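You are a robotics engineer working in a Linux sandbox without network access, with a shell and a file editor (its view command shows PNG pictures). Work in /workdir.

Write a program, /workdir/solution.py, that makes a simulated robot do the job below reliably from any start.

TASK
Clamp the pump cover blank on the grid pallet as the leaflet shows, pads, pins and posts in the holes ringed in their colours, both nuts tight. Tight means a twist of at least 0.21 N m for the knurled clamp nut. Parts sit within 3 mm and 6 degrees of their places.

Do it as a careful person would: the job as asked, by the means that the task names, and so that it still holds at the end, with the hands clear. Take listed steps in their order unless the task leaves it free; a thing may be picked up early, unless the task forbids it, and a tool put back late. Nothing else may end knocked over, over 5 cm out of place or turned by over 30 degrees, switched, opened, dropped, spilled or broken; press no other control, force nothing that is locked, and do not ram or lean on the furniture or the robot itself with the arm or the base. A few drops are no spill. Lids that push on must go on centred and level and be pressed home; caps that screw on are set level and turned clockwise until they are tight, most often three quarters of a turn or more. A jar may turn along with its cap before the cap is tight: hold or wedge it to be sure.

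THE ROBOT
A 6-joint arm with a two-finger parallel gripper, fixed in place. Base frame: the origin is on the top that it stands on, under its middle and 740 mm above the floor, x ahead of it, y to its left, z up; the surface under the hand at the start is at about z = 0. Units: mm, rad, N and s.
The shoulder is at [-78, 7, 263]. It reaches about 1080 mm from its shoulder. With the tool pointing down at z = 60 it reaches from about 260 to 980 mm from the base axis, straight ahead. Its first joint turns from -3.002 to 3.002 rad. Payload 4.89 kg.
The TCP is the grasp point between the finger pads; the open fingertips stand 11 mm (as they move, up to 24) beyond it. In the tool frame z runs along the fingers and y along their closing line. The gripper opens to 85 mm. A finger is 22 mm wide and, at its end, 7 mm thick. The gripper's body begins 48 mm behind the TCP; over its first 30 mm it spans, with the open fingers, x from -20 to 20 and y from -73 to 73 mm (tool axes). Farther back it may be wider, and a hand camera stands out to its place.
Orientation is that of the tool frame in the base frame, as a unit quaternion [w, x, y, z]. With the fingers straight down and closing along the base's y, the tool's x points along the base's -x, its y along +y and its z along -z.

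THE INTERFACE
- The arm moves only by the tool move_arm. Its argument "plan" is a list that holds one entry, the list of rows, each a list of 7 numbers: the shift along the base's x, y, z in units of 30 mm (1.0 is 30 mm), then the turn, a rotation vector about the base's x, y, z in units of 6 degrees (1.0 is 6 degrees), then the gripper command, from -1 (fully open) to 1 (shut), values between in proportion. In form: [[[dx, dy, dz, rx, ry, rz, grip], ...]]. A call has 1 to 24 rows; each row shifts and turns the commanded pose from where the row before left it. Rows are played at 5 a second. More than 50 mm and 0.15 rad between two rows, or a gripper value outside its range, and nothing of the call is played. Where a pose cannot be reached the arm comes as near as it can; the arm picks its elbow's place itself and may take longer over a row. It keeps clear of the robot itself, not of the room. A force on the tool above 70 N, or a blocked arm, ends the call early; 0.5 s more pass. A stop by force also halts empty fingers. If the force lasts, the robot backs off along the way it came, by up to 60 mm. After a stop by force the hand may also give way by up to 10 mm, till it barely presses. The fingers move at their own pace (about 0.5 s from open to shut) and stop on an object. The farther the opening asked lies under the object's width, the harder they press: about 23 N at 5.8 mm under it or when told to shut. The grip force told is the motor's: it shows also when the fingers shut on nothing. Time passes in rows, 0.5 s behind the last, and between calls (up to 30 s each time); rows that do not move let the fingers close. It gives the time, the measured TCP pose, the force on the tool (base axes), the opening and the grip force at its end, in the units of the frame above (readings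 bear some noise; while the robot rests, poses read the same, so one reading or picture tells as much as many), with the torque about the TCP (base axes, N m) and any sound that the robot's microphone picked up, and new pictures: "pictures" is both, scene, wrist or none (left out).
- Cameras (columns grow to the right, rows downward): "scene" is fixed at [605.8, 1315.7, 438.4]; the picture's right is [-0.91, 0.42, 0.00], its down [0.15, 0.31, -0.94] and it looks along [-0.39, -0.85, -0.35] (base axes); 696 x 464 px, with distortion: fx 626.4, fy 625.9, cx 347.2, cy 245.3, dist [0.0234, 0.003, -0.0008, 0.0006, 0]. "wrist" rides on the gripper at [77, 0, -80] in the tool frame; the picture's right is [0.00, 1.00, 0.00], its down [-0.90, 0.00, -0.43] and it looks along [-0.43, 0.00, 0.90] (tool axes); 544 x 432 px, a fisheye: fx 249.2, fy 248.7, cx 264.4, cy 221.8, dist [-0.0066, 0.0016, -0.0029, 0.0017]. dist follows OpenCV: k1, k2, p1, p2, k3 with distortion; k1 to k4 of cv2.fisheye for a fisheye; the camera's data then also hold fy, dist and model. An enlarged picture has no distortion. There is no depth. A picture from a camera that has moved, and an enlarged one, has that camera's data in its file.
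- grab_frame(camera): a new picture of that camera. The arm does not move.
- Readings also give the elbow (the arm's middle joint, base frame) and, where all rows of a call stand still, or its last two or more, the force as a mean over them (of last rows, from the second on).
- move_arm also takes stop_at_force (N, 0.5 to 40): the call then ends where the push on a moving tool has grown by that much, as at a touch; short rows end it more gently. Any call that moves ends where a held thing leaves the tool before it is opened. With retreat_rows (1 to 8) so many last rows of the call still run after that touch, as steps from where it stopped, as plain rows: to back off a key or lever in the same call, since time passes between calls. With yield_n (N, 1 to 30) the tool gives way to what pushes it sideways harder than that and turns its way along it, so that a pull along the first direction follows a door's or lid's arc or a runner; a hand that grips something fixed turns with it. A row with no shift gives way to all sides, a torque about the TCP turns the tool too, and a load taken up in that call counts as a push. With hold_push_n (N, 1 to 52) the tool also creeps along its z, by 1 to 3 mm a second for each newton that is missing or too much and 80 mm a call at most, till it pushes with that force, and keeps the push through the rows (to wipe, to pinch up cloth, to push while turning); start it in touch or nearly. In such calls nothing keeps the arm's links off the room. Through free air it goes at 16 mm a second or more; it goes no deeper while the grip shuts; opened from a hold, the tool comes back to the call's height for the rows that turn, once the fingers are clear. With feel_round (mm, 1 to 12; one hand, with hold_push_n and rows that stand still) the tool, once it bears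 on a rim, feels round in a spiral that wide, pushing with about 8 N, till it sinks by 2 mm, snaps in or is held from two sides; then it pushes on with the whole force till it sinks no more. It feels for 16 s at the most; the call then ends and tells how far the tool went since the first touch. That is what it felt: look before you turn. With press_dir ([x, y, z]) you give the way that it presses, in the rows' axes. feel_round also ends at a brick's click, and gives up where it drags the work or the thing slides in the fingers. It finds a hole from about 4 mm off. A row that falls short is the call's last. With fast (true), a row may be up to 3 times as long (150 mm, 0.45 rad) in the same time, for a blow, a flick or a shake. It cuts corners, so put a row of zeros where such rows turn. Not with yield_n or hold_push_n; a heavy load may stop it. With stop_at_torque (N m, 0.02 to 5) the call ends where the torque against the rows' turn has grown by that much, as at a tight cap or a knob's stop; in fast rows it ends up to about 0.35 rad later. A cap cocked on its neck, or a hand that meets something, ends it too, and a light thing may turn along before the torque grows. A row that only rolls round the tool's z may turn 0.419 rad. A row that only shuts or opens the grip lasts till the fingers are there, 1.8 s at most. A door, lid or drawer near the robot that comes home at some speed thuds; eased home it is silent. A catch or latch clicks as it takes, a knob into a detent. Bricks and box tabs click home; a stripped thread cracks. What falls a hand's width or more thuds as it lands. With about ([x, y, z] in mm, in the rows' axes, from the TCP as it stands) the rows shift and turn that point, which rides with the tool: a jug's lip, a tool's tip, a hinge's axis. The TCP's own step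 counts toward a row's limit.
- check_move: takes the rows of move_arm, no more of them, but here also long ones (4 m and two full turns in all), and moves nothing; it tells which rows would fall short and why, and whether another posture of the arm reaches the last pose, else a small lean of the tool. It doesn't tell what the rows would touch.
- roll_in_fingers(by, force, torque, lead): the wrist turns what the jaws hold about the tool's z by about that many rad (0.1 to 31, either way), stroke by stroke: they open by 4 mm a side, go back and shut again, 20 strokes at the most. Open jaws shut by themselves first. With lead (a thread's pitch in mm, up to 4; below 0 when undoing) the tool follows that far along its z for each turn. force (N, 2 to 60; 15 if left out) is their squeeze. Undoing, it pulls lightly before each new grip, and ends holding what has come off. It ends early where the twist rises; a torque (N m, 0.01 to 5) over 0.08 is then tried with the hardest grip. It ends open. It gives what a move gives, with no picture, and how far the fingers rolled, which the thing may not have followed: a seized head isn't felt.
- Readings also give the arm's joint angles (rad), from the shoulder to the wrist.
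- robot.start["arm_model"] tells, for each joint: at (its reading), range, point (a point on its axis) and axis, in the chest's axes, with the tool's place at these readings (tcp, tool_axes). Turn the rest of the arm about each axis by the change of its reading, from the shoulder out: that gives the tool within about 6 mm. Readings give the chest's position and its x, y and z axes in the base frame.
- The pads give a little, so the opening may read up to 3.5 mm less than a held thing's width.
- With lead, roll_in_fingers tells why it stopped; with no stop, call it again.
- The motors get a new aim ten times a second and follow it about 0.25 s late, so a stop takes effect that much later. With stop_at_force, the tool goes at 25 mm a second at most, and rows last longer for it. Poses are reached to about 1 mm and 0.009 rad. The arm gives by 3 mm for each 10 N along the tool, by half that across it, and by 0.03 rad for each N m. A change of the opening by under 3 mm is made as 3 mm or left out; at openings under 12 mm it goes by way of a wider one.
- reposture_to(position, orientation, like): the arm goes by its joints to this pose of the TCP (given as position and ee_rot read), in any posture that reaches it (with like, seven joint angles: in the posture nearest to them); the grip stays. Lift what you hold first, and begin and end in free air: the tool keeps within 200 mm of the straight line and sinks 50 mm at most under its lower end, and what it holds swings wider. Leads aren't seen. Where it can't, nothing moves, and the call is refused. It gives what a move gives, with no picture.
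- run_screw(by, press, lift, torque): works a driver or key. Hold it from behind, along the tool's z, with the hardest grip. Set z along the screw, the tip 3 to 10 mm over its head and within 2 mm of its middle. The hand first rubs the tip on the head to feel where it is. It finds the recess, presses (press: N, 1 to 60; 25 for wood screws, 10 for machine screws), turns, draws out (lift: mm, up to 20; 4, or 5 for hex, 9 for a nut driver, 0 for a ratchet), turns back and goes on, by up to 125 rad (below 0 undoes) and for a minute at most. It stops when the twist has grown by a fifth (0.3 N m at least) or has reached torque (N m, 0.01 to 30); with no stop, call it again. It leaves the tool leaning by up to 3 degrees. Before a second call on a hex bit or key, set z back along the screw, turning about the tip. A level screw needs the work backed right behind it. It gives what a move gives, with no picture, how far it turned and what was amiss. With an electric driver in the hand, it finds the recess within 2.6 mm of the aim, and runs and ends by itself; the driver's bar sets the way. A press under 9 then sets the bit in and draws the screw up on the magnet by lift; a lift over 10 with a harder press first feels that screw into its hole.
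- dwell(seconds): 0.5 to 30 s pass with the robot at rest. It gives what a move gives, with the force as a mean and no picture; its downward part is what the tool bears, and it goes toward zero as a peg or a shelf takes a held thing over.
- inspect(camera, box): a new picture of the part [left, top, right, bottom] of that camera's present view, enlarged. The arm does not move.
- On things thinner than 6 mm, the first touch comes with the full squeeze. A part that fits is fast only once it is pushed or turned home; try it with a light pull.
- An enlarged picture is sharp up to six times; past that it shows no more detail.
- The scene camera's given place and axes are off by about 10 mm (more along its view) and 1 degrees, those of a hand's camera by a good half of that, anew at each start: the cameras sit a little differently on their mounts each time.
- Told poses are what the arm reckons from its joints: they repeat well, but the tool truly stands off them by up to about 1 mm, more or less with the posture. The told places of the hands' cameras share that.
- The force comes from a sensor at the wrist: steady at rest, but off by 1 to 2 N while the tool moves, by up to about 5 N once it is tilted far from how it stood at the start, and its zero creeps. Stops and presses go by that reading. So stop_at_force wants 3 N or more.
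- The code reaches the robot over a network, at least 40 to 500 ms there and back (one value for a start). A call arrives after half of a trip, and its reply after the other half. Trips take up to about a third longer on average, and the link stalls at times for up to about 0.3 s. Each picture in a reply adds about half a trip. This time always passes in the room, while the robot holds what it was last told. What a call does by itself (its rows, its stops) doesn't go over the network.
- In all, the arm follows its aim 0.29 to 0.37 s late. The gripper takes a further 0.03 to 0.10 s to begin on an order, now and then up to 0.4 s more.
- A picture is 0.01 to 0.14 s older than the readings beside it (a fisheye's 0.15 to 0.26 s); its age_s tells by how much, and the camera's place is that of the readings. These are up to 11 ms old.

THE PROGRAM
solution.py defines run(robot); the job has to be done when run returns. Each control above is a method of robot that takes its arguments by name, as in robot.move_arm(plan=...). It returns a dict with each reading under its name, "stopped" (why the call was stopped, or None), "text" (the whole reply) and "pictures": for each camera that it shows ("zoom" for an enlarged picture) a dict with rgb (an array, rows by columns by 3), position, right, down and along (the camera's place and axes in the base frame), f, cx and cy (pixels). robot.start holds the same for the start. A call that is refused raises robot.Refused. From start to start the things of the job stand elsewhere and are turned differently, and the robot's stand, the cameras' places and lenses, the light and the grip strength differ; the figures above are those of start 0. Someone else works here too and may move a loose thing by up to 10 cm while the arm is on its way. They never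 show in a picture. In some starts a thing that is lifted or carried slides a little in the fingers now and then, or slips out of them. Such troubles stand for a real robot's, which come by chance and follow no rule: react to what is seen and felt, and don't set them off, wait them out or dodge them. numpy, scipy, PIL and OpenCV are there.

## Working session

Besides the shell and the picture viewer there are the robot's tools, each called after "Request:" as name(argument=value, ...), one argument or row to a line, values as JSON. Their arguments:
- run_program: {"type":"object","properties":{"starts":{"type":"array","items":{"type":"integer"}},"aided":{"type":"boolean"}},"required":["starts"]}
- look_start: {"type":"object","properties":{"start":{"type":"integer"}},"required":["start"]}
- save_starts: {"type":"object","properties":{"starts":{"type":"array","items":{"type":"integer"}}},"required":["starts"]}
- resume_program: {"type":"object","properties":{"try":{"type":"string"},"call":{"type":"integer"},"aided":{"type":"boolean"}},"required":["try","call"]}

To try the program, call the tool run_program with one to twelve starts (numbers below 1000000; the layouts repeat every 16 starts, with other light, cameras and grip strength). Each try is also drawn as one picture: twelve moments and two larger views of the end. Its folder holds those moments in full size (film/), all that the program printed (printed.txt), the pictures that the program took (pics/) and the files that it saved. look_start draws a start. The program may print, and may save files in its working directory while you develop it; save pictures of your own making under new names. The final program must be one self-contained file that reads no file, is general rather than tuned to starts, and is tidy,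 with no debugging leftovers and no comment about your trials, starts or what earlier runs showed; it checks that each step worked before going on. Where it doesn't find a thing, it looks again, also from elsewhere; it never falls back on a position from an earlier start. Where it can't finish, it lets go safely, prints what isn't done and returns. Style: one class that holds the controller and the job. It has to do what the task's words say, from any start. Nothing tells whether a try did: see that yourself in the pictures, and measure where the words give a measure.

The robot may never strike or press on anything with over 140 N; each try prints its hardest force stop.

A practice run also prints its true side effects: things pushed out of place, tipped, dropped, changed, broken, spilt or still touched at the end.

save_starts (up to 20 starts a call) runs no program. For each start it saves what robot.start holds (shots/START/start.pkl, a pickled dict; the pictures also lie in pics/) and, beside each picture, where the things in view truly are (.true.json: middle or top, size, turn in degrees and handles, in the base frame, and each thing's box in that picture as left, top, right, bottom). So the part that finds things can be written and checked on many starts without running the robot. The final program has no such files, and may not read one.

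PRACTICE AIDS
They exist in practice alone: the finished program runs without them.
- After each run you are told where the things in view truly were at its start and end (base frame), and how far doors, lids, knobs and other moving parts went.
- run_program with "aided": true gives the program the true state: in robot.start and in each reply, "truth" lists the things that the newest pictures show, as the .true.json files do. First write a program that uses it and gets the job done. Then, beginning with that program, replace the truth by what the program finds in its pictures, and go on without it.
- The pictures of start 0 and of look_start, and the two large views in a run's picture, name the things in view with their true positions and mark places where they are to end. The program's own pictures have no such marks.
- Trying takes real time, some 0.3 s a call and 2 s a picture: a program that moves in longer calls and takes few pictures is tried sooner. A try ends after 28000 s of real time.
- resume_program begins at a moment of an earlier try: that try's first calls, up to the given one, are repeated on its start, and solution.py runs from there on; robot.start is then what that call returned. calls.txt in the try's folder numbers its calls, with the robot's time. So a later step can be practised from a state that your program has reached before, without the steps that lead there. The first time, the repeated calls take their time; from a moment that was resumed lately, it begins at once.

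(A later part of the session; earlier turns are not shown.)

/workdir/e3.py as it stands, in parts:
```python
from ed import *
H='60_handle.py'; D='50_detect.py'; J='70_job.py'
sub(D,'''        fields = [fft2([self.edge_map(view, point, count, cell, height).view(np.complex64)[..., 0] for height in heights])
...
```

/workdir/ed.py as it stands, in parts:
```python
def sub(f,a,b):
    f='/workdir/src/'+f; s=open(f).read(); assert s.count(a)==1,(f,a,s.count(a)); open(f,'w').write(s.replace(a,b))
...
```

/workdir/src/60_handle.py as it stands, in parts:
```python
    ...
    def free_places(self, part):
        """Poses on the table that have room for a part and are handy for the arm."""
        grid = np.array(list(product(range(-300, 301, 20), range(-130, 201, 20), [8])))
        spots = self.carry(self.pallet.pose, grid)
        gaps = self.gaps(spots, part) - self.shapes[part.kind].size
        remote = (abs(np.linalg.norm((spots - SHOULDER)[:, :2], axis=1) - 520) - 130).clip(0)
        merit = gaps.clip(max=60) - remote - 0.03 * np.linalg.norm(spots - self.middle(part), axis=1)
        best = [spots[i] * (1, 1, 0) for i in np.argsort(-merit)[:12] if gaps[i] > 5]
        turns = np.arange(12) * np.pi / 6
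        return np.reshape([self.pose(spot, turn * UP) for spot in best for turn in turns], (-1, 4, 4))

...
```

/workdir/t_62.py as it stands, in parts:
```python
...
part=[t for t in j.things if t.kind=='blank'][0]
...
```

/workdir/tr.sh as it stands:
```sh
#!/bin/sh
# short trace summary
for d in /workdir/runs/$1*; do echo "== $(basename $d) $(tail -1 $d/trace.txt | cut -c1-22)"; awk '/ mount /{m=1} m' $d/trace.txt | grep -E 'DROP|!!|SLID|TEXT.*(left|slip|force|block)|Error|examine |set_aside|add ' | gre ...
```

```bash
cd /workdir && python3 - <<'EOF'
from ed import *
sub('60_handle.py','''        gaps = self.gaps(spots, part) - self.shapes[part.kind].size
        remote =''','''        gaps = self.gaps(spots, part) - self.shapes[part.kind].size
        spots, gaps = spots[gaps > 5], gaps[gaps > 5]
        remote =''')
sub('60_handle.py','''        best = [spots[i] * (1, 1, 0) for i in np.argsort(-merit)[:12] if gaps[i] > 5]
''','''        best = spots[np.argsort(-merit)[:12]] * (1, 1, 0)
''')
EOF
./build.sh && python3 t_62.py | tail -9; cat dev_solution.py; cat tracer.py | head -120
```

```text
1728 job.py
60 [-8.82147919]
0 144
101
[ 238. -179.   67.] [[-1.14  0.13  2.61  2.45  1.77 -0.58]] True True
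[ 258. -179.   67.] [[-1.08  0.16  2.56  2.42  1.75 -0.53]] True True
[ 235. -183.   67.] [[-1.28  0.12  2.6   2.37  1.65 -0.22]] True True
[ 255. -183.   67.] [[-1.22  0.14  2.56  2.36  1.63 -0.16]] True True
[ 239. -175.   67.] [[-1.03  0.14  2.67  2.62  1.87 -1.  ]] True True
[[-1.23170524  0.13947312  2.71330639  2.57615885  1.78801222 -0.64923097]]
import sys
sys.path.insert(0,'/workdir')
import tracer
def run(robot):
    tracer.Traced(robot).go()
"""dev: traced job"""
from dev import *
import traceback
np.set_printoptions(precision=2,suppress=True,linewidth=200)
class Traced(job.PalletJob):
    def __init__(s,robot):
        s.f=open('trace.txt','w',buffering=1); s.depth=0; s.log=[]; s.t0=time.time()
        super().__init__(Spy(robot))
    def say(s,*a): print(f"[{s.robot.calls:4d} {s.reading['time']:6.0f}s {time.time()-s.t0:4.0f}r]"+'  '*s.depth,*a,file=s.f)
    def err(s,t):
        T=[x for x in (s.robot.truth or []) if NAMES.get(x['name'])==t.kind]
        if not T or t.pose is None: return ''
        m=s.middle(t); x=min(T,key=lambda x:np.linalg.norm(np.array(x['centre'])-m))
        return f"err {m-np.array(x['centre'])} tilt {x.get('tilt')}"
    def make_view(s,picture):
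        v=super().make_view(picture)
        s.log.append(dict(pic=picture,tool=s.tool,measured=s.measured,opening=s.reading['width'],tag=s.robot.calls,fix=s.camera_fix,dq=s.joint_errors,truth=s.robot.truth,things=[(t.kind,t.pose,t.seat is not None,t is s.held) for t in s.things]))
        return v
    def fit(s,thing,views,*a,**k):
        b=thing.pose; m=super().fit(thing,views,*a,**k)
        if s.inside in('shows_in','check_pallet'):
            s.say(f'fit {thing.kind} pic{len(s.log)-1} m={m:.2f} moved',thing.pose[:3,3]-b[:3,3],np.degrees(s.turn_between(b,thing.pose)),s.err(thing))
        return m
    def touch(s,pose,force):
        r=super().touch(pose,force); s.say('touch',r,'left',s.tool[:3,3]-pose[:3,3],'F',s.reading['contact_force'],'w',s.reading['width'],(s.reading['stopped'] or '')[:70].split(':')[-1].replace(' the force on the tool changed by as much as was ask','')); return r
    def feel_round(s):
        b=s.tool; super().feel_round(); s.say('feel',s.tool[:3,3]-b[:3,3],s.reading['stopped'] or '')
    def check_grip(s,v):
        g=s.held.grip; old,s.inside=s.inside,None; r=super().check_grip(v); s.inside=old
        s.say('SLID' if r else 'grip',(s.held.grip-g)[:3,3],np.degrees(s.turn_between(g,s.held.grip)),s.err(s.held)); return r
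    def note(s,r):
        super().note(r)
        if False or hasattr(s,'robot') and ('rolled' in r['text'] or (r.get('stopped') and 'as much as was asked' not in r['stopped'] and 'it sank' not in r['stopped'])): s.say('TEXT',s.tool[:3,3],r['width'],[l[:250] for l in r['text'].split('\n') if 'roll' in l or 'stop' in l or 'sound' in l])
        return r
    def set_opening(s,o):
        super().set_opening(o)
        if o==0 and s.held: s.say('shut w',s.reading['width'],'lean',np.degrees(np.arccos(min(1,-s.tool[2,2]))).round(),'at',s.tool[:3,3],'griplean',np.degrees(np.arccos(np.clip(-s.held.grip[2,2],-1,1))).round())
    def add(s,t):
        super().add(t)
        if s.things[-1] is t: s.say('add',t.kind,s.middle(t),'tilt %.0f'%np.degrees(np.arccos(t.pose[2,2].clip(-1,1))),'m%.2f'%s.match(t,t.views),f'pic{len(s.log)-1}',s.err(t))
    drops={}; sab=None; throw=0
    def lower_onto(s,seat):
        if s.drops.get(s.held.kind):
            s.drops[s.held.kind]-=1; s.sab=int(s.rng.random()<0.25)
        old,s.inside=s.inside,'lower_onto'
        try: return super().lower_onto(seat)
        except Exception as e:
            s.say('!!',repr(e)[:200]); e.told=1; raise
        finally: s.sab=None; s.inside=old
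    def play(s,rows,**o):
        if s.sab is None or o: return super().play(rows,**o)
        if s.sab: s.sab-=1; return super().play(rows)
        s.sab=None; n=int(s.rng.integers(max(1,len(rows)*5//10),len(rows))); g=max(-1,1-2*(s.held.width+7)/85)
        if s.rng.random()<s.throw:
            t=s.tool[:3,1]*s.rng.choice([-1,1]) if s.rng.random()<0.6 else s.tool[:3,0]*s.rng.choice([-1,1])
            super().play(rows[:max(1,len(rows)//3)]); rows=[s.row((0,0,6),t*0.14)]*int(s.rng.integers(3,7)); n=len(rows); rows+=[s.row()]*3
        rows=rows[:n]+[r[:6]+[g] for r in rows[n:n+2]]; rows+=[s.row()[:6]+[g]]*2; k=len(rows)-24
        if k>0: super().play(rows[:k]); rows=rows[k:]
        super().play(rows); super().play([s.row()]*10)
        s.robot.grab_frame(camera='scene'); inv=np.linalg.inv(s.pallet.pose)
        s.say('DROP',s.held.kind,s.carry(inv,s.middle(s.held)).round(),[(s.carry(inv,np.array(t['centre'])).round().tolist(),t['tilt']) for t in s.robot.truth or [] if NAMES.get(t['name'])==s.held.kind])
        return True
    inside=None
    quick=False
    def seats(s): return [x for x in super().seats() if not(s.quick and x[0]=='nut')]
    def go(s,f=None):
        try: (f or s.run)()
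        except BaseException: traceback.print_exc(file=s.f); raise
        finally:
            s.say('end'); pickle.dump(s.log,open('log.pkl','wb'))
def wrap(name,quiet=False):
    f=getattr(job.PalletJob,name)
    def g(s,*a,**k):
        if not quiet: s.say(name,*[x if isinstance(x,str) else getattr(x,'kind','') for x in a]); s.depth+=1
        old,s.inside=s.inside,name
        try:
            r=f(s,*a,**k)
            if name=='look_again': s.say('again',a[0].kind,f'pic{len(s.log)-1}','tilt %.0f'%np.degrees(np.arccos(a[0].pose[2,2].clip(-1,1))),s.err(a[0]))
            if name=='tighten': s.say('z',s.tool[:3,3],[l[:200] for l in s.reading['text'].split('\n') if 'roll' in l or 'stop' in l])
            return r
        except Exception as e:
            if not getattr(e,'told',0): s.say('!!',name,repr(e)[:300]); e.told=1
            raise
        finally:
            s.inside=old
            if not quiet: s.depth-=1
    setattr(Traced,name,g)
for n in 'search_under_plate find_pallet view_leaflet drag_clear measure_pallet search find_again examine examine_seat mount set_aside recover tighten retighten'.split(): wrap(n)
for n in 'look_again shows_in check_pallet scan pick'.split(): wrap(n,True)

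def resumed(robot,run,idx):
    """a Traced job with the state of a logged picture"""
    from showrun import told
    log=pickle.load(open(f'/workdir/runs/{run}/log.pkl','rb')); e=log[idx]
    class R:
        Refused=robot.Refused
        start=robot.move_arm(plan=[[[0,0,0,0,0,0,max(-1,1-2*e['opening']/85)]]],pictures='wrist')
        def __getattr__(s,n): return getattr(robot,n)
    t=Traced(R()); t.mounts=[np.linalg.inv(x['measured'])@told(x['pic']) for x in log[:idx]]
    t.camera_fix=e['fix']; t.joint_errors=e['dq']; t.opening=e['opening']; t.wide_view()
    t.things=[t.thing(k,p) for k,p,_,_ in e['things']]
    t.pallet=[x for x in t.things if x.kind=='pallet'][0]; steps=t.seats()
    for x,y in zip(t.things,e['things']):
        if y[2]: x.seat=min((s for k,s in steps if k==x.kind),key=lambda s:t.over(x,s))
    return t,steps
```

```bash
cd /workdir && cp dev_solution.py solution.py && cp job.py job_v5.py && rm -rf src_v5 && cp -r src src_v5 && awk 'length>120' job.py | wc -l
```

```text
0
```

Request:
run_program(
  starts=[2000,2001,2002,2003,2010,2012,2013,2015,2004,2006,2007,2009],
  aided=true,
)

```text
start 2000: the program ran to its end; ended at 1072 s after 409 calls; force stops 0; side effects: none; picture: runs/041_start2000/film.png
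truly, at the start (base frame, mm): rest pad middle [331.0, 452.0, 16.0], turned 111.0 degrees; rest pad middle [87.0, 407.0, 16.0], turned 93.0 degrees; rest pad middle [-9.0, 408.0, 16.0], turned -173.0 degrees; locating pin middle [356.0, 253.0, 24.0], turned -84.0 degrees; locating pin middle [265.0, 330.0, 24.0], turned 139.0 degrees; heel post middle [85.0, 491.0, 26.0], turned 0.0 degrees; heel post middle [287.0, 395.0, 26.0], turned 129.0 degrees; pump cover blank middle [278.0, 673.0, 17.0], turned 93.0 degrees; clamp arm middle [206.0, 821.0, 8.0], turned 170.0 degrees; thick washer middle [105.0, 641.0, 5.0], turned 89.0 degrees; clamp arm middle [-69.0, 734.0, 8.0], turned 157.0 degrees; thick washer middle [148.0, 741.0, 5.0], turned 32.0 degrees; knurled clamp nut middle [48.0, 732.0, 7.0], turned -123.0 degrees; knurled clamp nut middle [50.0, 572.0, 7.0], turned 159.0 degrees; pallet leaflet middle [-155.0, 469.0, 133.0], turned 94.0 degrees; grid pallet middle [178.0, 450.0, 42.0], turned 90.0 degrees
truly, at the end (base frame, mm): rest pad middle [175.0, 485.0, 22.0], turned 51.0 degrees; rest pad middle [210.0, 415.0, 22.0], turned 93.0 degrees; locating pin middle [210.0, 485.0, 30.0], turned 20.0 degrees; locating pin middle [140.0, 450.0, 30.0], turned 168.0 degrees; heel post middle [175.0, 345.0, 32.0], turned -75.0 degrees; heel post middle [175.0, 555.0, 32.0], turned 129.0 degrees; pump cover blank middle [175.0, 450.0, 55.0], turned 89.0 degrees; clamp arm middle [175.0, 374.0, 58.0], turned -90.0 degrees; thick washer middle [175.0, 380.0, 71.0], turned 73.0 degrees; clamp arm middle [175.0, 526.0, 58.0], turned 91.0 degrees; thick washer middle [175.0, 519.0, 71.0], turned 17.0 degrees; knurled clamp nut middle [175.0, 520.0, 83.0],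 turned 139.0 degrees; knurled clamp nut middle [175.0, 380.0, 83.0], turned -37.0 degrees; grid pallet middle [178.0, 450.0, 42.0], turned 90.0 degrees; pallet leaflet middle [-155.0, 469.0, 133.0], turned 94.0 degrees; pin holder middle [150.0, 190.0, 9.0], turned 90.0 degrees
Cannot look at [ 16. 211.]: no free way leads there.
The blank is clamped and both nuts are tight.

start 2001: the program ran to its end; ended at 1081 s after 404 calls; force stops 0; side effects: none; picture: runs/041_start2001/film.png
truly, at the start (base frame, mm): rest pad middle [517.0, -271.0, 16.0], turned -83.0 degrees; rest pad middle [569.0, -23.0, 16.0], turned -171.0 degrees; rest pad middle [719.0, -331.0, 16.0], turned 64.0 degrees; locating pin middle [652.0, -276.0, 24.0], turned 10.0 degrees; locating pin middle [610.0, -282.0, 24.0], turned 120.0 degrees; heel post middle [612.0, -72.0, 26.0], turned -6.0 degrees; heel post middle [479.0, -20.0, 26.0], turned 4.0 degrees; pump cover blank middle [197.0, -204.0, 17.0], turned -177.0 degrees; clamp arm middle [139.0, -421.0, 8.0], turned 179.0 degrees; thick washer middle [252.0, -338.0, 5.0], turned -65.0 degrees; clamp arm middle [74.0, -269.0, 8.0], turned 2.0 degrees; thick washer middle [274.0, -280.0, 5.0], turned -162.0 degrees; knurled clamp nut middle [441.0, -323.0, 7.0], turned -91.0 degrees; knurled clamp nut middle [347.0, -25.0, 7.0], turned 178.0 degrees; pallet leaflet middle [481.0, -496.0, 133.0], turned 177.0 degrees
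truly, at the end (base frame, mm): rest pad middle [485.0, -210.0, 22.0], turned -83.0 degrees; rest pad middle [485.0, -139.0, 22.0], turned -156.0 degrees; locating pin middle [415.0, -139.0, 30.0], turned 55.0 degrees; heel post middle [555.0, -174.0, 32.0], turned -6.0 degrees; heel post middle [345.0, -175.0, 32.0], turned -10.0 degrees; pump cover blank middle [449.0, -174.0, 55.0], turned -180.0 degrees; clamp arm middle [526.0, -174.0, 58.0], turned 0.0 degrees; thick washer middle [381.0, -174.0, 71.0], turned -23.0 degrees; clamp arm middle [374.0, -174.0, 58.0], turned 180.0 degrees; thick washer middle [520.0, -174.0, 71.0], turned -116.0 degrees; knurled clamp nut middle [520.0, -174.0, 83.0], turned 110.0 degrees; knurled clamp nut middle [380.0, -174.0, 83.0], turned 13.0 degrees; grid pallet middle [450.0, -171.0, 42.0], turned -180.0 degrees; pallet leaflet middle [481.0, -496.0, 133.0], turned 177.0 degrees; pin holder middle [710.0, -200.0, 9.0], turned 180.0 degrees
Setback with the washer: the fingers did not get the washer.
The blank is clamped and both nuts are tight.

start 2002: the program ran to its end; ended at 1230 s after 451 calls; force stops 0; side effects: none; picture: runs/041_start2002/film.png
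truly, at the start (base frame, mm): rest pad middle [460.0, -61.0, 16.0], turned -27.0 degrees; rest pad middle [725.0, -31.0, 16.0], turned 10.0 degrees; rest pad middle [654.0, -299.0, 16.0], turned -55.0 degrees; locating pin middle [514.0, -268.0, 24.0], turned 97.0 degrees; locating pin middle [598.0, -258.0, 24.0], turned -98.0 degrees; heel post middle [757.0, -273.0, 9.0], turned -13.0 degrees; heel post middle [806.0, -72.0, 26.0], turned 84.0 degrees; pump cover blank middle [270.0, -90.0, 17.0], turned -145.0 degrees; clamp arm middle [304.0, -316.0, 8.0], turned -159.0 degrees; thick washer middle [147.0, -437.0, 5.0], turned -24.0 degrees; clamp arm middle [166.0, -122.0, 8.0], turned -85.0 degrees; thick washer middle [294.0, -231.0, 5.0], turned -166.0 degrees; knurled clamp nut middle [552.0, -316.0, 7.0], turned -69.0 degrees; knurled clamp nut middle [195.0, -271.0, 7.0], turned 156.0 degrees; grid pallet middle [500.0, -172.0, 42.0], turned 180.0 degrees; pin holder middle [793.0, -210.0, 9.0], turned 162.0 degrees
truly, at the end (base frame, mm): rest pad middle [535.0, -209.0, 22.0], turned -42.0 degrees; rest pad middle [535.0, -139.0, 22.0], turned -39.0 degrees; locating pin middle [465.0, -139.0, 30.0], turned -39.0 degrees; heel post middle [395.0, -174.0, 32.0], turned 149.0 degrees; heel post middle [605.0, -175.0, 32.0], turned 84.0 degrees; pump cover blank middle [500.0, -175.0, 55.0], turned 180.0 degrees; clamp arm middle [576.0, -175.0, 58.0], turned 0.0 degrees; thick washer middle [430.0, -174.0, 71.0], turned 21.0 degrees; clamp arm middle [424.0, -174.0, 58.0], turned 180.0 degrees; thick washer middle [570.0, -174.0, 71.0], turned -136.0 degrees; knurled clamp nut middle [570.0, -175.0, 83.0], turned 136.0 degrees; knurled clamp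 nut middle [430.0, -174.0, 83.0], turned 36.0 degrees; grid pallet middle [500.0, -171.0, 42.0], turned 180.0 degrees; pallet leaflet middle [543.0, -476.0, 133.0], turned 178.0 degrees
Setback with the nut: there is no nut where one seemed to be.
The blank is clamped and both nuts are tight.

start 2003: the program ran to its end; ended at 1442 s after 482 calls; force stops 0; side effects: none; picture: runs/041_start2003/film.png
truly, at the start (base frame, mm): rest pad middle [720.0, -79.0, 16.0], turned 41.0 degrees; rest pad middle [608.0, -340.0, 16.0], turned 40.0 degrees; rest pad middle [766.0, -128.0, 16.0], turned 3.0 degrees; locating pin middle [562.0, -320.0, 24.0], turned 89.0 degrees; locating pin middle [828.0, -148.0, 24.0], turned -34.0 degrees; heel post middle [907.0, -245.0, 26.0], turned -44.0 degrees; heel post middle [658.0, -354.0, 26.0], turned -173.0 degrees; pump cover blank middle [235.0, -236.0, 17.0], turned -155.0 degrees; clamp arm middle [168.0, -485.0, 8.0], turned -129.0 degrees; thick washer middle [522.0, -359.0, 5.0], turned -141.0 degrees; clamp arm middle [108.0, -244.0, 8.0], turned -54.0 degrees; thick washer middle [431.0, -126.0, 5.0], turned 103.0 degrees; knurled clamp nut middle [329.0, -255.0, 7.0], turned -98.0 degrees; knurled clamp nut middle [377.0, -91.0, 7.0], turned -16.0 degrees; grid pallet middle [500.0, -222.0, 42.0], turned 180.0 degrees; pin holder middle [760.0, -250.0, 9.0], turned 180.0 degrees
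truly, at the end (base frame, mm): rest pad middle [535.0, -190.0, 22.0], turned 25.0 degrees; locating pin middle [465.0, -190.0, 30.0], turned -3.0 degrees; heel post middle [395.0, -225.0, 32.0], turned -77.0 degrees; heel post middle [605.0, -225.0, 32.0], turned 158.0 degrees; pump cover blank middle [500.0, -225.0, 55.0], turned -180.0 degrees; clamp arm middle [576.0, -225.0, 58.0], turned 0.0 degrees; thick washer middle [570.0, -225.0, 71.0], turned -126.0 degrees; clamp arm middle [424.0, -224.0, 58.0], turned 179.0 degrees; thick washer middle [431.0, -225.0, 71.0], turned 88.0 degrees; knurled clamp nut middle [570.0, -225.0, 83.0], turned -123.0 degrees; knurled clamp nut middle [430.0, -225.0, 83.0], turned 159.0 degrees; grid pallet middle [500.0, -222.0, 42.0], turned 180.0 degrees; pallet leaflet middle [502.0, -529.0, 133.0], turned -173.0 degrees; pin holder middle [760.0, -250.0, 9.0], turned 180.0 degrees
Setback with the arm: the arm does not show in its seat.
Setback with the arm: the arm is no longer where it was.
Setback with the arm: the arm lies otherwise than it seemed.
Setback with the arm: the arm lies otherwise than it seemed.
Setback with the arm: the fingers did not get the arm.
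The blank is clamped and both nuts are tight.

start 2010: the program ran to its end; ended at 981 s after 353 calls; force stops 0; side effects: none; picture: runs/041_start2010/film.png
truly, at the start (base frame, mm): rest pad middle [856.0, -55.0, 16.0], turned 108.0 degrees; rest pad middle [553.0, -305.0, 16.0], turned -97.0 degrees; rest pad middle [594.0, -331.0, 16.0], turned -20.0 degrees; locating pin middle [610.0, -274.0, 24.0], turned 93.0 degrees; locating pin middle [635.0, -310.0, 24.0], turned -105.0 degrees; heel post middle [771.0, -13.0, 26.0], turned 133.0 degrees; heel post middle [542.0, -259.0, 26.0], turned 113.0 degrees; pump cover blank middle [279.0, -96.0, 17.0], turned 167.0 degrees; clamp arm middle [168.0, -70.0, 8.0], turned -98.0 degrees; thick washer middle [424.0, -290.0, 5.0], turned -68.0 degrees; clamp arm middle [201.0, -427.0, 8.0], turned -131.0 degrees; thick washer middle [483.0, -62.0, 5.0], turned 92.0 degrees; knurled clamp nut middle [478.0, -286.0, 7.0], turned 133.0 degrees; knurled clamp nut middle [265.0, -232.0, 7.0], turned 171.0 degrees; pallet leaflet middle [467.0, -465.0, 133.0], turned 180.0 degrees; grid pallet middle [500.0, -172.0, 42.0], turned 180.0 degrees
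truly, at the end (base frame, mm): rest pad middle [465.0, -174.0, 22.0], turned 18.0 degrees; rest pad middle [535.0, -139.0, 22.0], turned 25.0 degrees; locating pin middle [465.0, -139.0, 30.0], turned -44.0 degrees; heel post middle [395.0, -174.0, 32.0], turned 117.0 degrees; heel post middle [605.0, -174.0, 32.0], turned 128.0 degrees; pump cover blank middle [499.0, -174.0, 55.0], turned -180.0 degrees; clamp arm middle [424.0, -174.0, 58.0], turned 179.0 degrees; thick washer middle [570.0, -174.0, 71.0], turned -54.0 degrees; clamp arm middle [576.0, -174.0, 58.0], turned 0.0 degrees; thick washer middle [431.0, -174.0, 71.0], turned 77.0 degrees; knurled clamp nut middle [570.0, -174.0, 83.0], turned -17.0 degrees; knurled clamp nut middle [430.0, -174.0, 83.0], turned 36.0 degrees; grid pallet middle [500.0, -171.0, 42.0], turned -180.0 degrees; pallet leaflet middle [467.0, -465.0, 133.0], turned 180.0 degrees; pin holder middle [760.0, -200.0, 9.0], turned 180.0 degrees
The blank is clamped and both nuts are tight.

start 2012: the program ran to its end; ended at 1130 s after 416 calls; force stops 0; side effects: none; picture: runs/041_start2012/film.png
truly, at the start (base frame, mm): rest pad middle [486.0, -101.0, 16.0], turned -134.0 degrees; rest pad middle [532.0, -309.0, 16.0], turned 58.0 degrees; rest pad middle [710.0, -367.0, 16.0], turned 18.0 degrees; locating pin middle [568.0, -380.0, 24.0], turned -115.0 degrees; locating pin middle [613.0, -118.0, 24.0], turned 163.0 degrees; heel post middle [549.0, -228.0, 13.0], turned -42.0 degrees; heel post middle [665.0, -384.0, 26.0], turned 13.0 degrees; pump cover blank middle [195.0, -220.0, 17.0], turned -169.0 degrees; clamp arm middle [101.0, -401.0, 8.0], turned 178.0 degrees; thick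 washer middle [321.0, -354.0, 5.0], turned 134.0 degrees; clamp arm middle [75.0, -239.0, 8.0], turned 167.0 degrees; thick washer middle [470.0, -354.0, 5.0], turned -118.0 degrees; knurled clamp nut middle [228.0, -380.0, 7.0], turned 169.0 degrees; knurled clamp nut middle [390.0, -324.0, 7.0], turned 147.0 degrees; grid pallet middle [400.0, -222.0, 42.0], turned 180.0 degrees; pin holder middle [660.0, -250.0, 9.0], turned 180.0 degrees
truly, at the end (base frame, mm): rest pad middle [435.0, -190.0, 22.0], turned -105.0 degrees; rest pad middle [435.0, -260.0, 22.0], turned 57.0 degrees; rest pad middle [365.0, -224.0, 22.0], turned -57.0 degrees; locating pin middle [365.0, -189.0, 30.0], turned -166.0 degrees; heel post middle [295.0, -224.0, 32.0], turned -108.0 degrees; heel post middle [505.0, -225.0, 32.0], turned 28.0 degrees; pump cover blank middle [401.0, -225.0, 55.0], turned 180.0 degrees; clamp arm middle [476.0, -225.0, 58.0], turned 0.0 degrees; thick washer middle [330.0, -224.0, 71.0], turned 157.0 degrees; clamp arm middle [324.0, -224.0, 58.0], turned 180.0 degrees; thick washer middle [470.0, -224.0, 71.0], turned -104.0 degrees; knurled clamp nut middle [330.0, -224.0, 83.0], turned 28.0 degrees; knurled clamp nut middle [470.0, -225.0, 83.0], turned -9.0 degrees; grid pallet middle [400.0, -221.0, 42.0], turned 180.0 degrees; pallet leaflet middle [375.0, -520.0, 133.0], turned 180.0 degrees; pin holder middle [660.0, -250.0, 9.0], turned 180.0 degrees
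Setback with the washer: the fingers did not get the washer.
The blank is clamped and both nuts are tight.

start 2013: the program ran to its end; ended at 1060 s after 402 calls; force stops 0; side effects: none; picture: runs/041_start2013/film.png
truly, at the start (base frame, mm): rest pad middle [584.0, -69.0, 16.0], turned 12.0 degrees; rest pad middle [832.0, -269.0, 16.0], turned 61.0 degrees; rest pad middle [661.0, -352.0, 16.0], turned 147.0 degrees; locating pin middle [454.0, -126.0, 24.0], turned 132.0 degrees; locating pin middle [403.0, -387.0, 24.0], turned -69.0 degrees; heel post middle [576.0, -359.0, 26.0], turned 113.0 degrees; heel post middle [754.0, -334.0, 26.0], turned -29.0 degrees; pump cover blank middle [196.0, -178.0, 17.0], turned -147.0 degrees; clamp arm middle [83.0, -263.0, 8.0], turned -124.0 degrees; thick washer middle [373.0, -338.0, 5.0], turned 7.0 degrees; thick washer middle [220.0, -427.0, 5.0], turned 177.0 degrees; knurled clamp nut middle [492.0, -390.0, 7.0], turned -31.0 degrees; knurled clamp nut middle [203.0, -293.0, 7.0], turned -21.0 degrees; pallet leaflet middle [467.0, -528.0, 133.0], turned -179.0 degrees; grid pallet middle [400.0, -222.0, 42.0], turned 180.0 degrees; pin holder middle [660.0, -250.0, 9.0], turned 180.0 degrees
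truly, at the end (base frame, mm): rest pad middle [435.0, -189.0, 22.0], turned -18.0 degrees; rest pad middle [365.0, -224.0, 22.0], turned 132.0 degrees; locating pin middle [365.0, -189.0, 30.0], turned -167.0 degrees; heel post middle [505.0, -224.0, 32.0], turned 157.0 degrees; heel post middle [295.0, -224.0, 32.0], turned -29.0 degrees; pump cover blank middle [400.0, -225.0, 55.0], turned 180.0 degrees; clamp arm middle [324.0, -224.0, 58.0], turned -180.0 degrees; thick washer middle [470.0, -225.0, 71.0], turned 21.0 degrees; clamp arm middle [476.0, -224.0, 58.0], turned 0.0 degrees; thick washer middle [330.0, -225.0, 71.0], turned -153.0 degrees; knurled clamp nut middle [470.0, -224.0, 83.0], turned 171.0 degrees; knurled clamp nut middle [330.0, -224.0, 83.0], turned -127.0 degrees; grid pallet middle [400.0, -221.0, 42.0], turned 180.0 degrees; pallet leaflet middle [467.0, -528.0, 133.0], turned -179.0 degrees; pin holder middle [660.0, -250.0, 9.0], turned 180.0 degrees
The blank is clamped and both nuts are tight.

start 2015: the program did not end by itself; ended at 137 s after 61 calls; force stops 0; side effects: none; picture: runs/041_start2015/film.png
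truly, at the start (base frame, mm): rest pad middle [569.0, 208.0, 16.0], turned -85.0 degrees; rest pad middle [503.0, 173.0, 16.0], turned 29.0 degrees; rest pad middle [358.0, 447.0, 16.0], turned -99.0 degrees; locating pin middle [484.0, 506.0, 24.0], turned 126.0 degrees; locating pin middle [438.0, 439.0, 24.0], turned 177.0 degrees; heel post middle [548.0, 605.0, 26.0], turned 131.0 degrees; heel post middle [411.0, 367.0, 26.0], turned -63.0 degrees; pump cover blank middle [194.0, 115.0, 17.0], turned -129.0 degrees; clamp arm middle [373.0, 25.0, 8.0], turned 89.0 degrees; thick washer middle [634.0, 243.0, 5.0], turned 81.0 degrees; clamp arm middle [282.0, -33.0, 8.0], turned 115.0 degrees; thick washer middle [442.0, 80.0, 5.0], turned 10.0 degrees; knurled clamp nut middle [264.0, -196.0, 7.0], turned -60.0 degrees; knurled clamp nut middle [257.0, 237.0, 7.0], turned 131.0 degrees; grid pallet middle [405.0, 232.0, 42.0], turned -135.0 degrees; pin holder middle [608.0, 396.0, 9.0], turned -135.0 degrees
truly, at the end (base frame, mm): rest pad middle [569.0, 208.0, 16.0], turned -85.0 degrees; rest pad middle [503.0, 173.0, 16.0], turned 29.0 degrees; rest pad middle [358.0, 447.0, 16.0], turned -99.0 degrees; locating pin middle [484.0, 506.0, 24.0], turned 126.0 degrees; locating pin middle [438.0, 439.0, 24.0], turned 177.0 degrees; heel post middle [548.0, 605.0, 26.0], turned 131.0 degrees; heel post middle [411.0, 367.0, 26.0], turned -63.0 degrees; pump cover blank middle [194.0, 115.0, 17.0], turned -129.0 degrees; clamp arm middle [373.0, 25.0, 8.0], turned 89.0 degrees; thick washer middle [634.0, 243.0, 5.0], turned 81.0 degrees; clamp arm middle [282.0, -33.0, 8.0], turned 115.0 degrees; thick washer middle [442.0, 80.0, 5.0], turned 10.0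 degrees; knurled clamp nut middle [264.0, -196.0, 7.0], turned -60.0 degrees; knurled clamp nut middle [257.0, 237.0, 7.0], turned 131.0 degrees; pallet leaflet middle [612.0, -7.0, 133.0], turned -128.0 degrees

start 2004: the program ran to its end; ended at 1064 s after 421 calls; force stops 0; side effects: none; picture: runs/041_start2004/film.png
truly, at the start (base frame, mm): rest pad middle [647.0, 240.0, 16.0], turned 159.0 degrees; rest pad middle [625.0, 156.0, 16.0], turned -54.0 degrees; rest pad middle [755.0, 503.0, 16.0], turned -127.0 degrees; locating pin middle [610.0, 528.0, 24.0], turned 174.0 degrees; locating pin middle [788.0, 292.0, 24.0], turned 168.0 degrees; heel post middle [673.0, 195.0, 26.0], turned 157.0 degrees; heel post middle [681.0, 265.0, 26.0], turned -160.0 degrees; pump cover blank middle [197.0, 128.0, 17.0], turned -115.0 degrees; clamp arm middle [326.0, -23.0, 8.0], turned 77.0 degrees; thick washer middle [370.0, 299.0, 5.0], turned -165.0 degrees; clamp arm middle [174.0, -141.0, 8.0], turned -127.0 degrees; thick washer middle [589.0, 123.0, 5.0], turned -178.0 degrees; knurled clamp nut middle [289.0, -169.0, 7.0], turned -89.0 degrees; knurled clamp nut middle [396.0, -74.0, 7.0], turned 148.0 degrees; grid pallet middle [440.0, 196.0, 42.0], turned -135.0 degrees; pin holder middle [644.0, 360.0, 9.0], turned -135.0 degrees
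truly, at the end (base frame, mm): rest pad middle [491.0, 195.0, 22.0], turned 158.0 degrees; rest pad middle [441.0, 244.0, 22.0], turned -70.0 degrees; rest pad middle [417.0, 170.0, 22.0], turned -143.0 degrees; locating pin middle [392.0, 195.0, 30.0], turned -141.0 degrees; heel post middle [367.0, 121.0, 32.0], turned 173.0 degrees; heel post middle [516.0, 269.0, 32.0], turned -145.0 degrees; pump cover blank middle [441.0, 195.0, 55.0], turned -135.0 degrees; clamp arm middle [495.0, 248.0, 58.0], turned 45.0 degrees; thick washer middle [391.0, 145.0, 71.0], turned 165.0 degrees; clamp arm middle [388.0, 142.0, 58.0], turned -135.0 degrees; thick washer middle [490.0, 244.0, 71.0], turned -163.0 degrees; knurled clamp nut middle [392.0, 145.0, 83.0], turned -172.0 degrees; knurled clamp nut middle [491.0, 244.0, 83.0], turned 26.0 degrees; grid pallet middle [439.0, 197.0, 42.0], turned -135.0 degrees; pallet leaflet middle [661.0, -41.0, 133.0], turned -141.0 degrees; pin holder middle [644.0, 360.0, 9.0], turned -135.0 degrees
The blank is clamped and both nuts are tight.

start 2006: the program ran to its end; ended at 989 s after 371 calls; force stops 0; side effects: none; picture: runs/041_start2006/film.png
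truly, at the start (base frame, mm): rest pad middle [604.0, -211.0, 16.0], turned -73.0 degrees; rest pad middle [723.0, -363.0, 16.0], turned -41.0 degrees; rest pad middle [740.0, 32.0, 16.0], turned -14.0 degrees; locating pin middle [764.0, -278.0, 24.0], turned 108.0 degrees; locating pin middle [863.0, -75.0, 24.0], turned -77.0 degrees; heel post middle [717.0, -265.0, 26.0], turned 156.0 degrees; heel post middle [561.0, -275.0, 26.0], turned 112.0 degrees; pump cover blank middle [234.0, -136.0, 17.0], turned 153.0 degrees; clamp arm middle [382.0, -257.0, 8.0], turned -39.0 degrees; thick washer middle [418.0, -30.0, 5.0], turned -120.0 degrees; clamp arm middle [93.0, -290.0, 8.0], turned 11.0 degrees; thick washer middle [315.0, -255.0, 5.0], turned -22.0 degrees; knurled clamp nut middle [524.0, -222.0, 7.0], turned -119.0 degrees; knurled clamp nut middle [459.0, -257.0, 7.0], turned -97.0 degrees; grid pallet middle [500.0, -122.0, 42.0], turned 180.0 degrees; pin holder middle [760.0, -150.0, 9.0], turned 180.0 degrees
truly, at the end (base frame, mm): rest pad middle [535.0, -160.0, 22.0], turned -72.0 degrees; rest pad middle [465.0, -124.0, 22.0], turned -101.0 degrees; rest pad middle [535.0, -90.0, 22.0], turned -29.0 degrees; locating pin middle [500.0, -160.0, 30.0], turned 92.0 degrees; locating pin middle [465.0, -90.0, 30.0], turned -32.0 degrees; heel post middle [395.0, -124.0, 32.0], turned 141.0 degrees; heel post middle [605.0, -125.0, 32.0], turned 112.0 degrees; pump cover blank middle [499.0, -125.0, 55.0], turned -180.0 degrees; clamp arm middle [576.0, -125.0, 58.0], turned 0.0 degrees; thick washer middle [570.0, -125.0, 71.0], turned -121.0 degrees; clamp arm middle [424.0, -124.0, 58.0], turned -180.0 degrees; thick washer middle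 [430.0, -124.0, 71.0], turned 8.0 degrees; knurled clamp nut middle [430.0, -124.0, 83.0], turned 132.0 degrees; knurled clamp nut middle [570.0, -125.0, 83.0], turned 107.0 degrees; grid pallet middle [500.0, -122.0, 42.0], turned 180.0 degrees; pallet leaflet middle [443.0, -418.0, 133.0], turned 177.0 degrees
The blank is clamped and both nuts are tight.

start 2007: the program ran to its end; ended at 1181 s after 358 calls; force stops 0; side effects: none; picture: runs/041_start2007/film.png
truly, at the start (base frame, mm): rest pad middle [737.0, -157.0, 16.0], turned -45.0 degrees; rest pad middle [600.0, -361.0, 16.0], turned -59.0 degrees; rest pad middle [693.0, -135.0, 16.0], turned -168.0 degrees; locating pin middle [486.0, -323.0, 24.0], turned 91.0 degrees; locating pin middle [587.0, -310.0, 24.0], turned 115.0 degrees; heel post middle [795.0, -163.0, 26.0], turned 149.0 degrees; heel post middle [645.0, -179.0, 26.0], turned 21.0 degrees; pump cover blank middle [210.0, -141.0, 17.0], turned 164.0 degrees; clamp arm middle [76.0, -262.0, 8.0], turned -65.0 degrees; thick washer middle [464.0, -365.0, 5.0], turned 173.0 degrees; clamp arm middle [146.0, -458.0, 8.0], turned 102.0 degrees; thick washer middle [307.0, -338.0, 5.0], turned 99.0 degrees; knurled clamp nut middle [256.0, -247.0, 7.0], turned 178.0 degrees; knurled clamp nut middle [195.0, -350.0, 7.0], turned -168.0 degrees; grid pallet middle [450.0, -222.0, 42.0], turned 180.0 degrees; pin holder middle [710.0, -250.0, 9.0], turned 180.0 degrees
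truly, at the end (base frame, mm): rest pad middle [415.0, -224.0, 22.0], turned -135.0 degrees; rest pad middle [485.0, -189.0, 22.0], turned 177.0 degrees; locating pin middle [415.0, -189.0, 30.0], turned 176.0 degrees; heel post middle [345.0, -224.0, 32.0], turned 120.0 degrees; heel post middle [555.0, -223.0, 32.0], turned 7.0 degrees; pump cover blank middle [450.0, -224.0, 55.0], turned -180.0 degrees; clamp arm middle [374.0, -224.0, 58.0], turned 180.0 degrees; thick washer middle [380.0, -224.0, 71.0], turned 173.0 degrees; clamp arm middle [526.0, -224.0, 58.0], turned 0.0 degrees; thick washer middle [520.0, -224.0, 71.0], turned 130.0 degrees; knurled clamp nut middle [520.0, -224.0, 83.0], turned 143.0 degrees; knurled clamp nut middle [380.0, -224.0, 83.0], turned 49.0 degrees; grid pallet middle [450.0, -221.0, 42.0], turned -180.0 degrees; pallet leaflet middle [443.0, -554.0, 133.0], turned -176.0 degrees; pin holder middle [710.0, -250.0, 9.0], turned 180.0 degrees
The blank is clamped and both nuts are tight.

start 2009: the program ran to its end; ended at 1195 s after 382 calls; force stops 0; side effects: none; picture: runs/041_start2009/film.png
truly, at the start (base frame, mm): rest pad middle [786.0, 248.0, 16.0], turned -4.0 degrees; rest pad middle [579.0, 64.0, 16.0], turned 155.0 degrees; rest pad middle [481.0, 28.0, 16.0], turned 20.0 degrees; locating pin middle [528.0, 74.0, 24.0], turned 63.0 degrees; locating pin middle [651.0, 89.0, 24.0], turned 114.0 degrees; heel post middle [403.0, 293.0, 26.0], turned 84.0 degrees; heel post middle [707.0, 316.0, 26.0], turned 168.0 degrees; pump cover blank middle [251.0, -115.0, 17.0], turned -137.0 degrees; clamp arm middle [374.0, -267.0, 8.0], turned -169.0 degrees; thick washer middle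 [366.0, -125.0, 5.0], turned -167.0 degrees; clamp arm middle [171.0, -240.0, 8.0], turned -45.0 degrees; thick washer middle [559.0, -2.0, 5.0], turned 119.0 degrees; knurled clamp nut middle [238.0, -239.0, 7.0], turned -31.0 degrees; knurled clamp nut middle [389.0, -82.0, 7.0], turned 140.0 degrees; pallet leaflet middle [624.0, -133.0, 133.0], turned -135.0 degrees; grid pallet middle [404.0, 90.0, 42.0], turned -135.0 degrees
truly, at the end (base frame, mm): rest pad middle [381.0, 64.0, 22.0], turned 41.0 degrees; rest pad middle [406.0, 138.0, 22.0], turned 170.0 degrees; rest pad middle [455.0, 89.0, 22.0], turned -10.0 degrees; locating pin middle [431.0, 64.0, 30.0], turned 64.0 degrees; locating pin middle [357.0, 89.0, 30.0], turned 39.0 degrees; heel post middle [480.0, 163.0, 32.0], turned 114.0 degrees; heel post middle [332.0, 15.0, 32.0], turned 153.0 degrees; pump cover blank middle [406.0, 89.0, 55.0], turned -135.0 degrees; clamp arm middle [460.0, 143.0, 58.0], turned 46.0 degrees; thick washer middle [357.0, 40.0, 71.0], turned -135.0 degrees; clamp arm middle [353.0, 35.0, 58.0], turned -135.0 degrees; thick washer middle [456.0, 139.0, 71.0], turned 134.0 degrees; knurled clamp nut middle [357.0, 39.0, 83.0], turned -141.0 degrees; knurled clamp nut middle [455.0, 138.0, 83.0], turned 86.0 degrees; grid pallet middle [404.0, 91.0, 42.0], turned -135.0 degrees; pallet leaflet middle [624.0, -133.0, 133.0], turned -135.0 degrees
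The blank is clamped and both nuts are tight.
```

```bash
cd /workdir; ls -la runs/041_start2015; cat runs/041_start2015/printed.txt; tail -20 runs/041_start2015/trace.txt | cut -c1-200; tail -8 runs/041_start2015/calls.txt | cut -c1-200
```

```text
total 1488
drwxr-xr-x   4 agent agent    4096 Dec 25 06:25 .
drwxr-xr-x 143 agent agent    4096 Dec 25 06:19 ..
-rw-r--r--   1 agent agent    1186 Jan  1  1970 calls.txt
drwxr-xr-x   2 agent agent    4096 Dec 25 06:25 film
-rw-r--r--   1 agent agent 1491824 Jan  1  1970 film.png
drwxr-xr-x   2 agent agent    4096 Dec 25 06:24 pics
-rw-r--r--   1 agent agent       0 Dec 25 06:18 printed.txt
-rw-r--r--   1 agent agent     101 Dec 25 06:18 solution.py
-rw-r--r--   1 agent agent    1679 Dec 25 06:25 trace.txt
[   0      0s    0r] find_pallet
[   4      5s   13r] view_leaflet
[  14     23s   31r] measure_pallet
[  51     75s  242r] search  
[  54    109s  285r]   add blank [194.98 114.2   16.96] tilt 0 m0.00 pic17 err [ 0.98 -0.8  -0.04] tilt 0
[  54    109s  285r]   add arm [373.74  23.74   7.99] tilt 0 m0.00 pic17 err [ 0.74 -1.26 -0.01] tilt 0
[  54    109s  285r]   add washer [443.08  78.47   4.84] tilt 0 m0.00 pic17 err [ 1.08 -1.53 -0.16] tilt 0
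[  54    109s  285r]   add washer [634.92 241.61   4.84] tilt 0 m0.00 pic17 err [ 0.92 -1.39 -0.16] tilt 0
[  54    109s  285r]   add pad [570.27 206.23  16.43] tilt 0 m0.00 pic17 err [ 1.27 -1.77  0.43] tilt 0
[  54    109s  285r]   add pad [359.19 446.06  16.43] tilt 0 m0.00 pic17 err [ 1.19 -0.94  0.43] tilt 0
[  54    109s  285r]   add pad [504.34 171.23  16.42] tilt 0 m0.00 pic17 err [ 1.34 -1.77  0.42] tilt 0
[  54    109s  286r]   add post [412.17 365.71  25.74] tilt 0 m0.00 pic17 err [ 1.17 -1.29 -0.26] tilt 0
[  54    109s  286r]   add nut [257.25 235.53   6.74] tilt 0 m0.00 pic17 err [ 0.25 -1.47 -0.26] tilt 0
[  54    109s  286r]   add pin [438.99 437.95  23.74] tilt 0 m0.00 pic17 err [ 0.99 -1.05 -0.26] tilt 0
[  57    121s  333r]   add holder [608.33 394.33   8.55] tilt 0 m0.00 pic18 
[  57    121s  333r]   add post [548.02 603.66  25.74] tilt 0 m0.00 pic18 err [ 0.02 -1.34 -0.26] tilt 0
[  57    121s  333r]   add pin [484.45 504.11  23.74] tilt 0 m0.00 pic18 err [ 0.45 -1.89 -0.26] tilt 0
[  61    137s  377r]   add arm [283.09 -34.45   7.98] tilt 0 m0.00 pic19 err [ 1.09 -1.45 -0.02] tilt 0
[  61    137s  377r]   add nut [ 265.05 -196.11    6.74] tilt 0 m0.00 pic19 err [ 1.05 -0.11 -0.26] tilt 0
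54 109.0 s inspect
55 116.5 s check_move
56 121.0 s move_arm
57 121.1 s inspect
58 128.7 s check_move
59 134.3 s move_arm
60 136.6 s move_arm
61 136.7 s inspect
```

```bash
cd /workdir && ./tr.sh 041 170 24; dmesg 2>/dev/null | tail -5; free -m
```

```text
== 041_start2000 [ 409   1072s 1543r] e
== 041_start2001 [ 404   1081s 1443r] e
[ 241 502s 645r] set_aside
[ 296 606s 727r] !! pick ('the fingers did not get the washer')
[ 300 613s 734r] add washer [ 188.25 -393.8 4.86] tilt 0 m0.00 pic56 err [ 0.25 0.2 -0.14] tilt 0
[ 350 835s 1049r] set_aside
== 041_start2002 [ 451   1230s 1603r] e
[ 232 508s 709r] set_aside
[ 241 525s 721r] examine post 
[ 250 536s 748r] add post [721.16 -44.28 8.89] tilt 90 m0.00 pic55 err [ 0.16 0.72 -0.11] tilt 90
[ 259 568s 765r] set_aside
[ 370 792s 946r] !! drag_clear ('there is no nut where one seemed to be')
[ 381 818s 968r] add nut [ 195.68 -271.42 6.64] tilt 0 m0.00 pic75 err [ 0.68 -0.42 -0.36] tilt 0
== 041_start2003 [ 482   1442s 1830r] e
[ 156 365s 573r] SLID [-1.08 0.13 4.87] [0.02 1.34 0. ] err [ 0.38 1.4 -2.75] tilt 1
[ 254 583s 745r] SLID [-3.85 0.07 4.98] [0.01 1.81 0.02] err [ 5.58 -0.47 -2.61] tilt 3
[ 278 649s 842r] !! mount ('the arm does not show in its seat')
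[ 281 653s 845r] examine arm 
[ 290 666s 881r] add arm [ 370.6 -265.18 43.64] tilt 84 m0.62 pic59 err [22.6 17.82 32.64] tilt 90
[ 295 704s 905r] !! look_again ('the arm is no longer where it was')
[ 298 714s 910r] examine arm 
[ 307 728s 944r] add arm [ 348.06 -282.88 10.72] tilt 87 m0.81 pic64 err [ 0.06 0.12 -0.28] tilt 90
[ 312 762s 962r] !! pick ('the arm lies otherwise than it seemed')
[ 317 771s 968r] !! pick ('the arm lies otherwise than it seemed')
[ 326 794s 982r] set_aside
[ 334 810s 998r] examine arm 
[ 343 824s 1032r] add arm [ 207.9 -356.1 8. ] tilt 0 m0.00 pic71 err [-0.1 -1.1 0. ] tilt 0
[ 351 868s 1053r] !! pick ('the fingers did not get the arm')
[ 355 875s 1060r] add arm [ 132.46 -298.16 8. ] tilt 0 m0.00 pic73 err [-0.54 -1.16 0. ] tilt 0
== 041_start2004 [ 421   1064s 1563r] e
[ 270 505s 738r] set_aside
[ 273 511s 748r] SLID [-0.62 0.2 4.81] [-0.01 2.23 0.04] err [-0.59 1.58 -3.53] tilt 0
[ 367 809s 1147r] set_aside
[ 370 814s 1152r] SLID [-3.37 0.11 1.81] [0. 1.11 0. ] err [ 0.51 -1.64 -3.14] tilt 2
== 041_start2006 [ 371    989s 1389r] e
[ 238 469s 661r] set_aside
== 041_start2007 [ 358   1181s 1478r] e
== 041_start2009 [ 382   1195s 1671r] e
[ 243 559s 722r] set_aside
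== 041_start2010 [ 353    981s 1413r] e
== 041_start2012 [ 416   1130s 1595r] e
[ 263 559s 766r] set_aside
[ 268 572s 783r] SLID [ 3.34 -0.08 6.69] [ 0.06 -0.99 -0.05] err [-0.29 -0.36 -0.09] tilt 0
[ 300 632s 831r] !! pick ('the fingers did not get the washer')
[ 304 638s 837r] add washer [ 234.97 -339.67 4.86] tilt 0 m0.00 pic59 err [-0.03 0.33 -0.14] tilt 0
== 041_start2013 [ 402   1060s 1500r] e
[ 232 471s 683r] set_aside
[ 269 544s 741r] set_aside
== 041_start2015 [  61    137s  377r]  
               total        used        free      shared  buff/cache   available
Mem:            3984         382        3426          13         411        3601
Swap:              0           0           0
```

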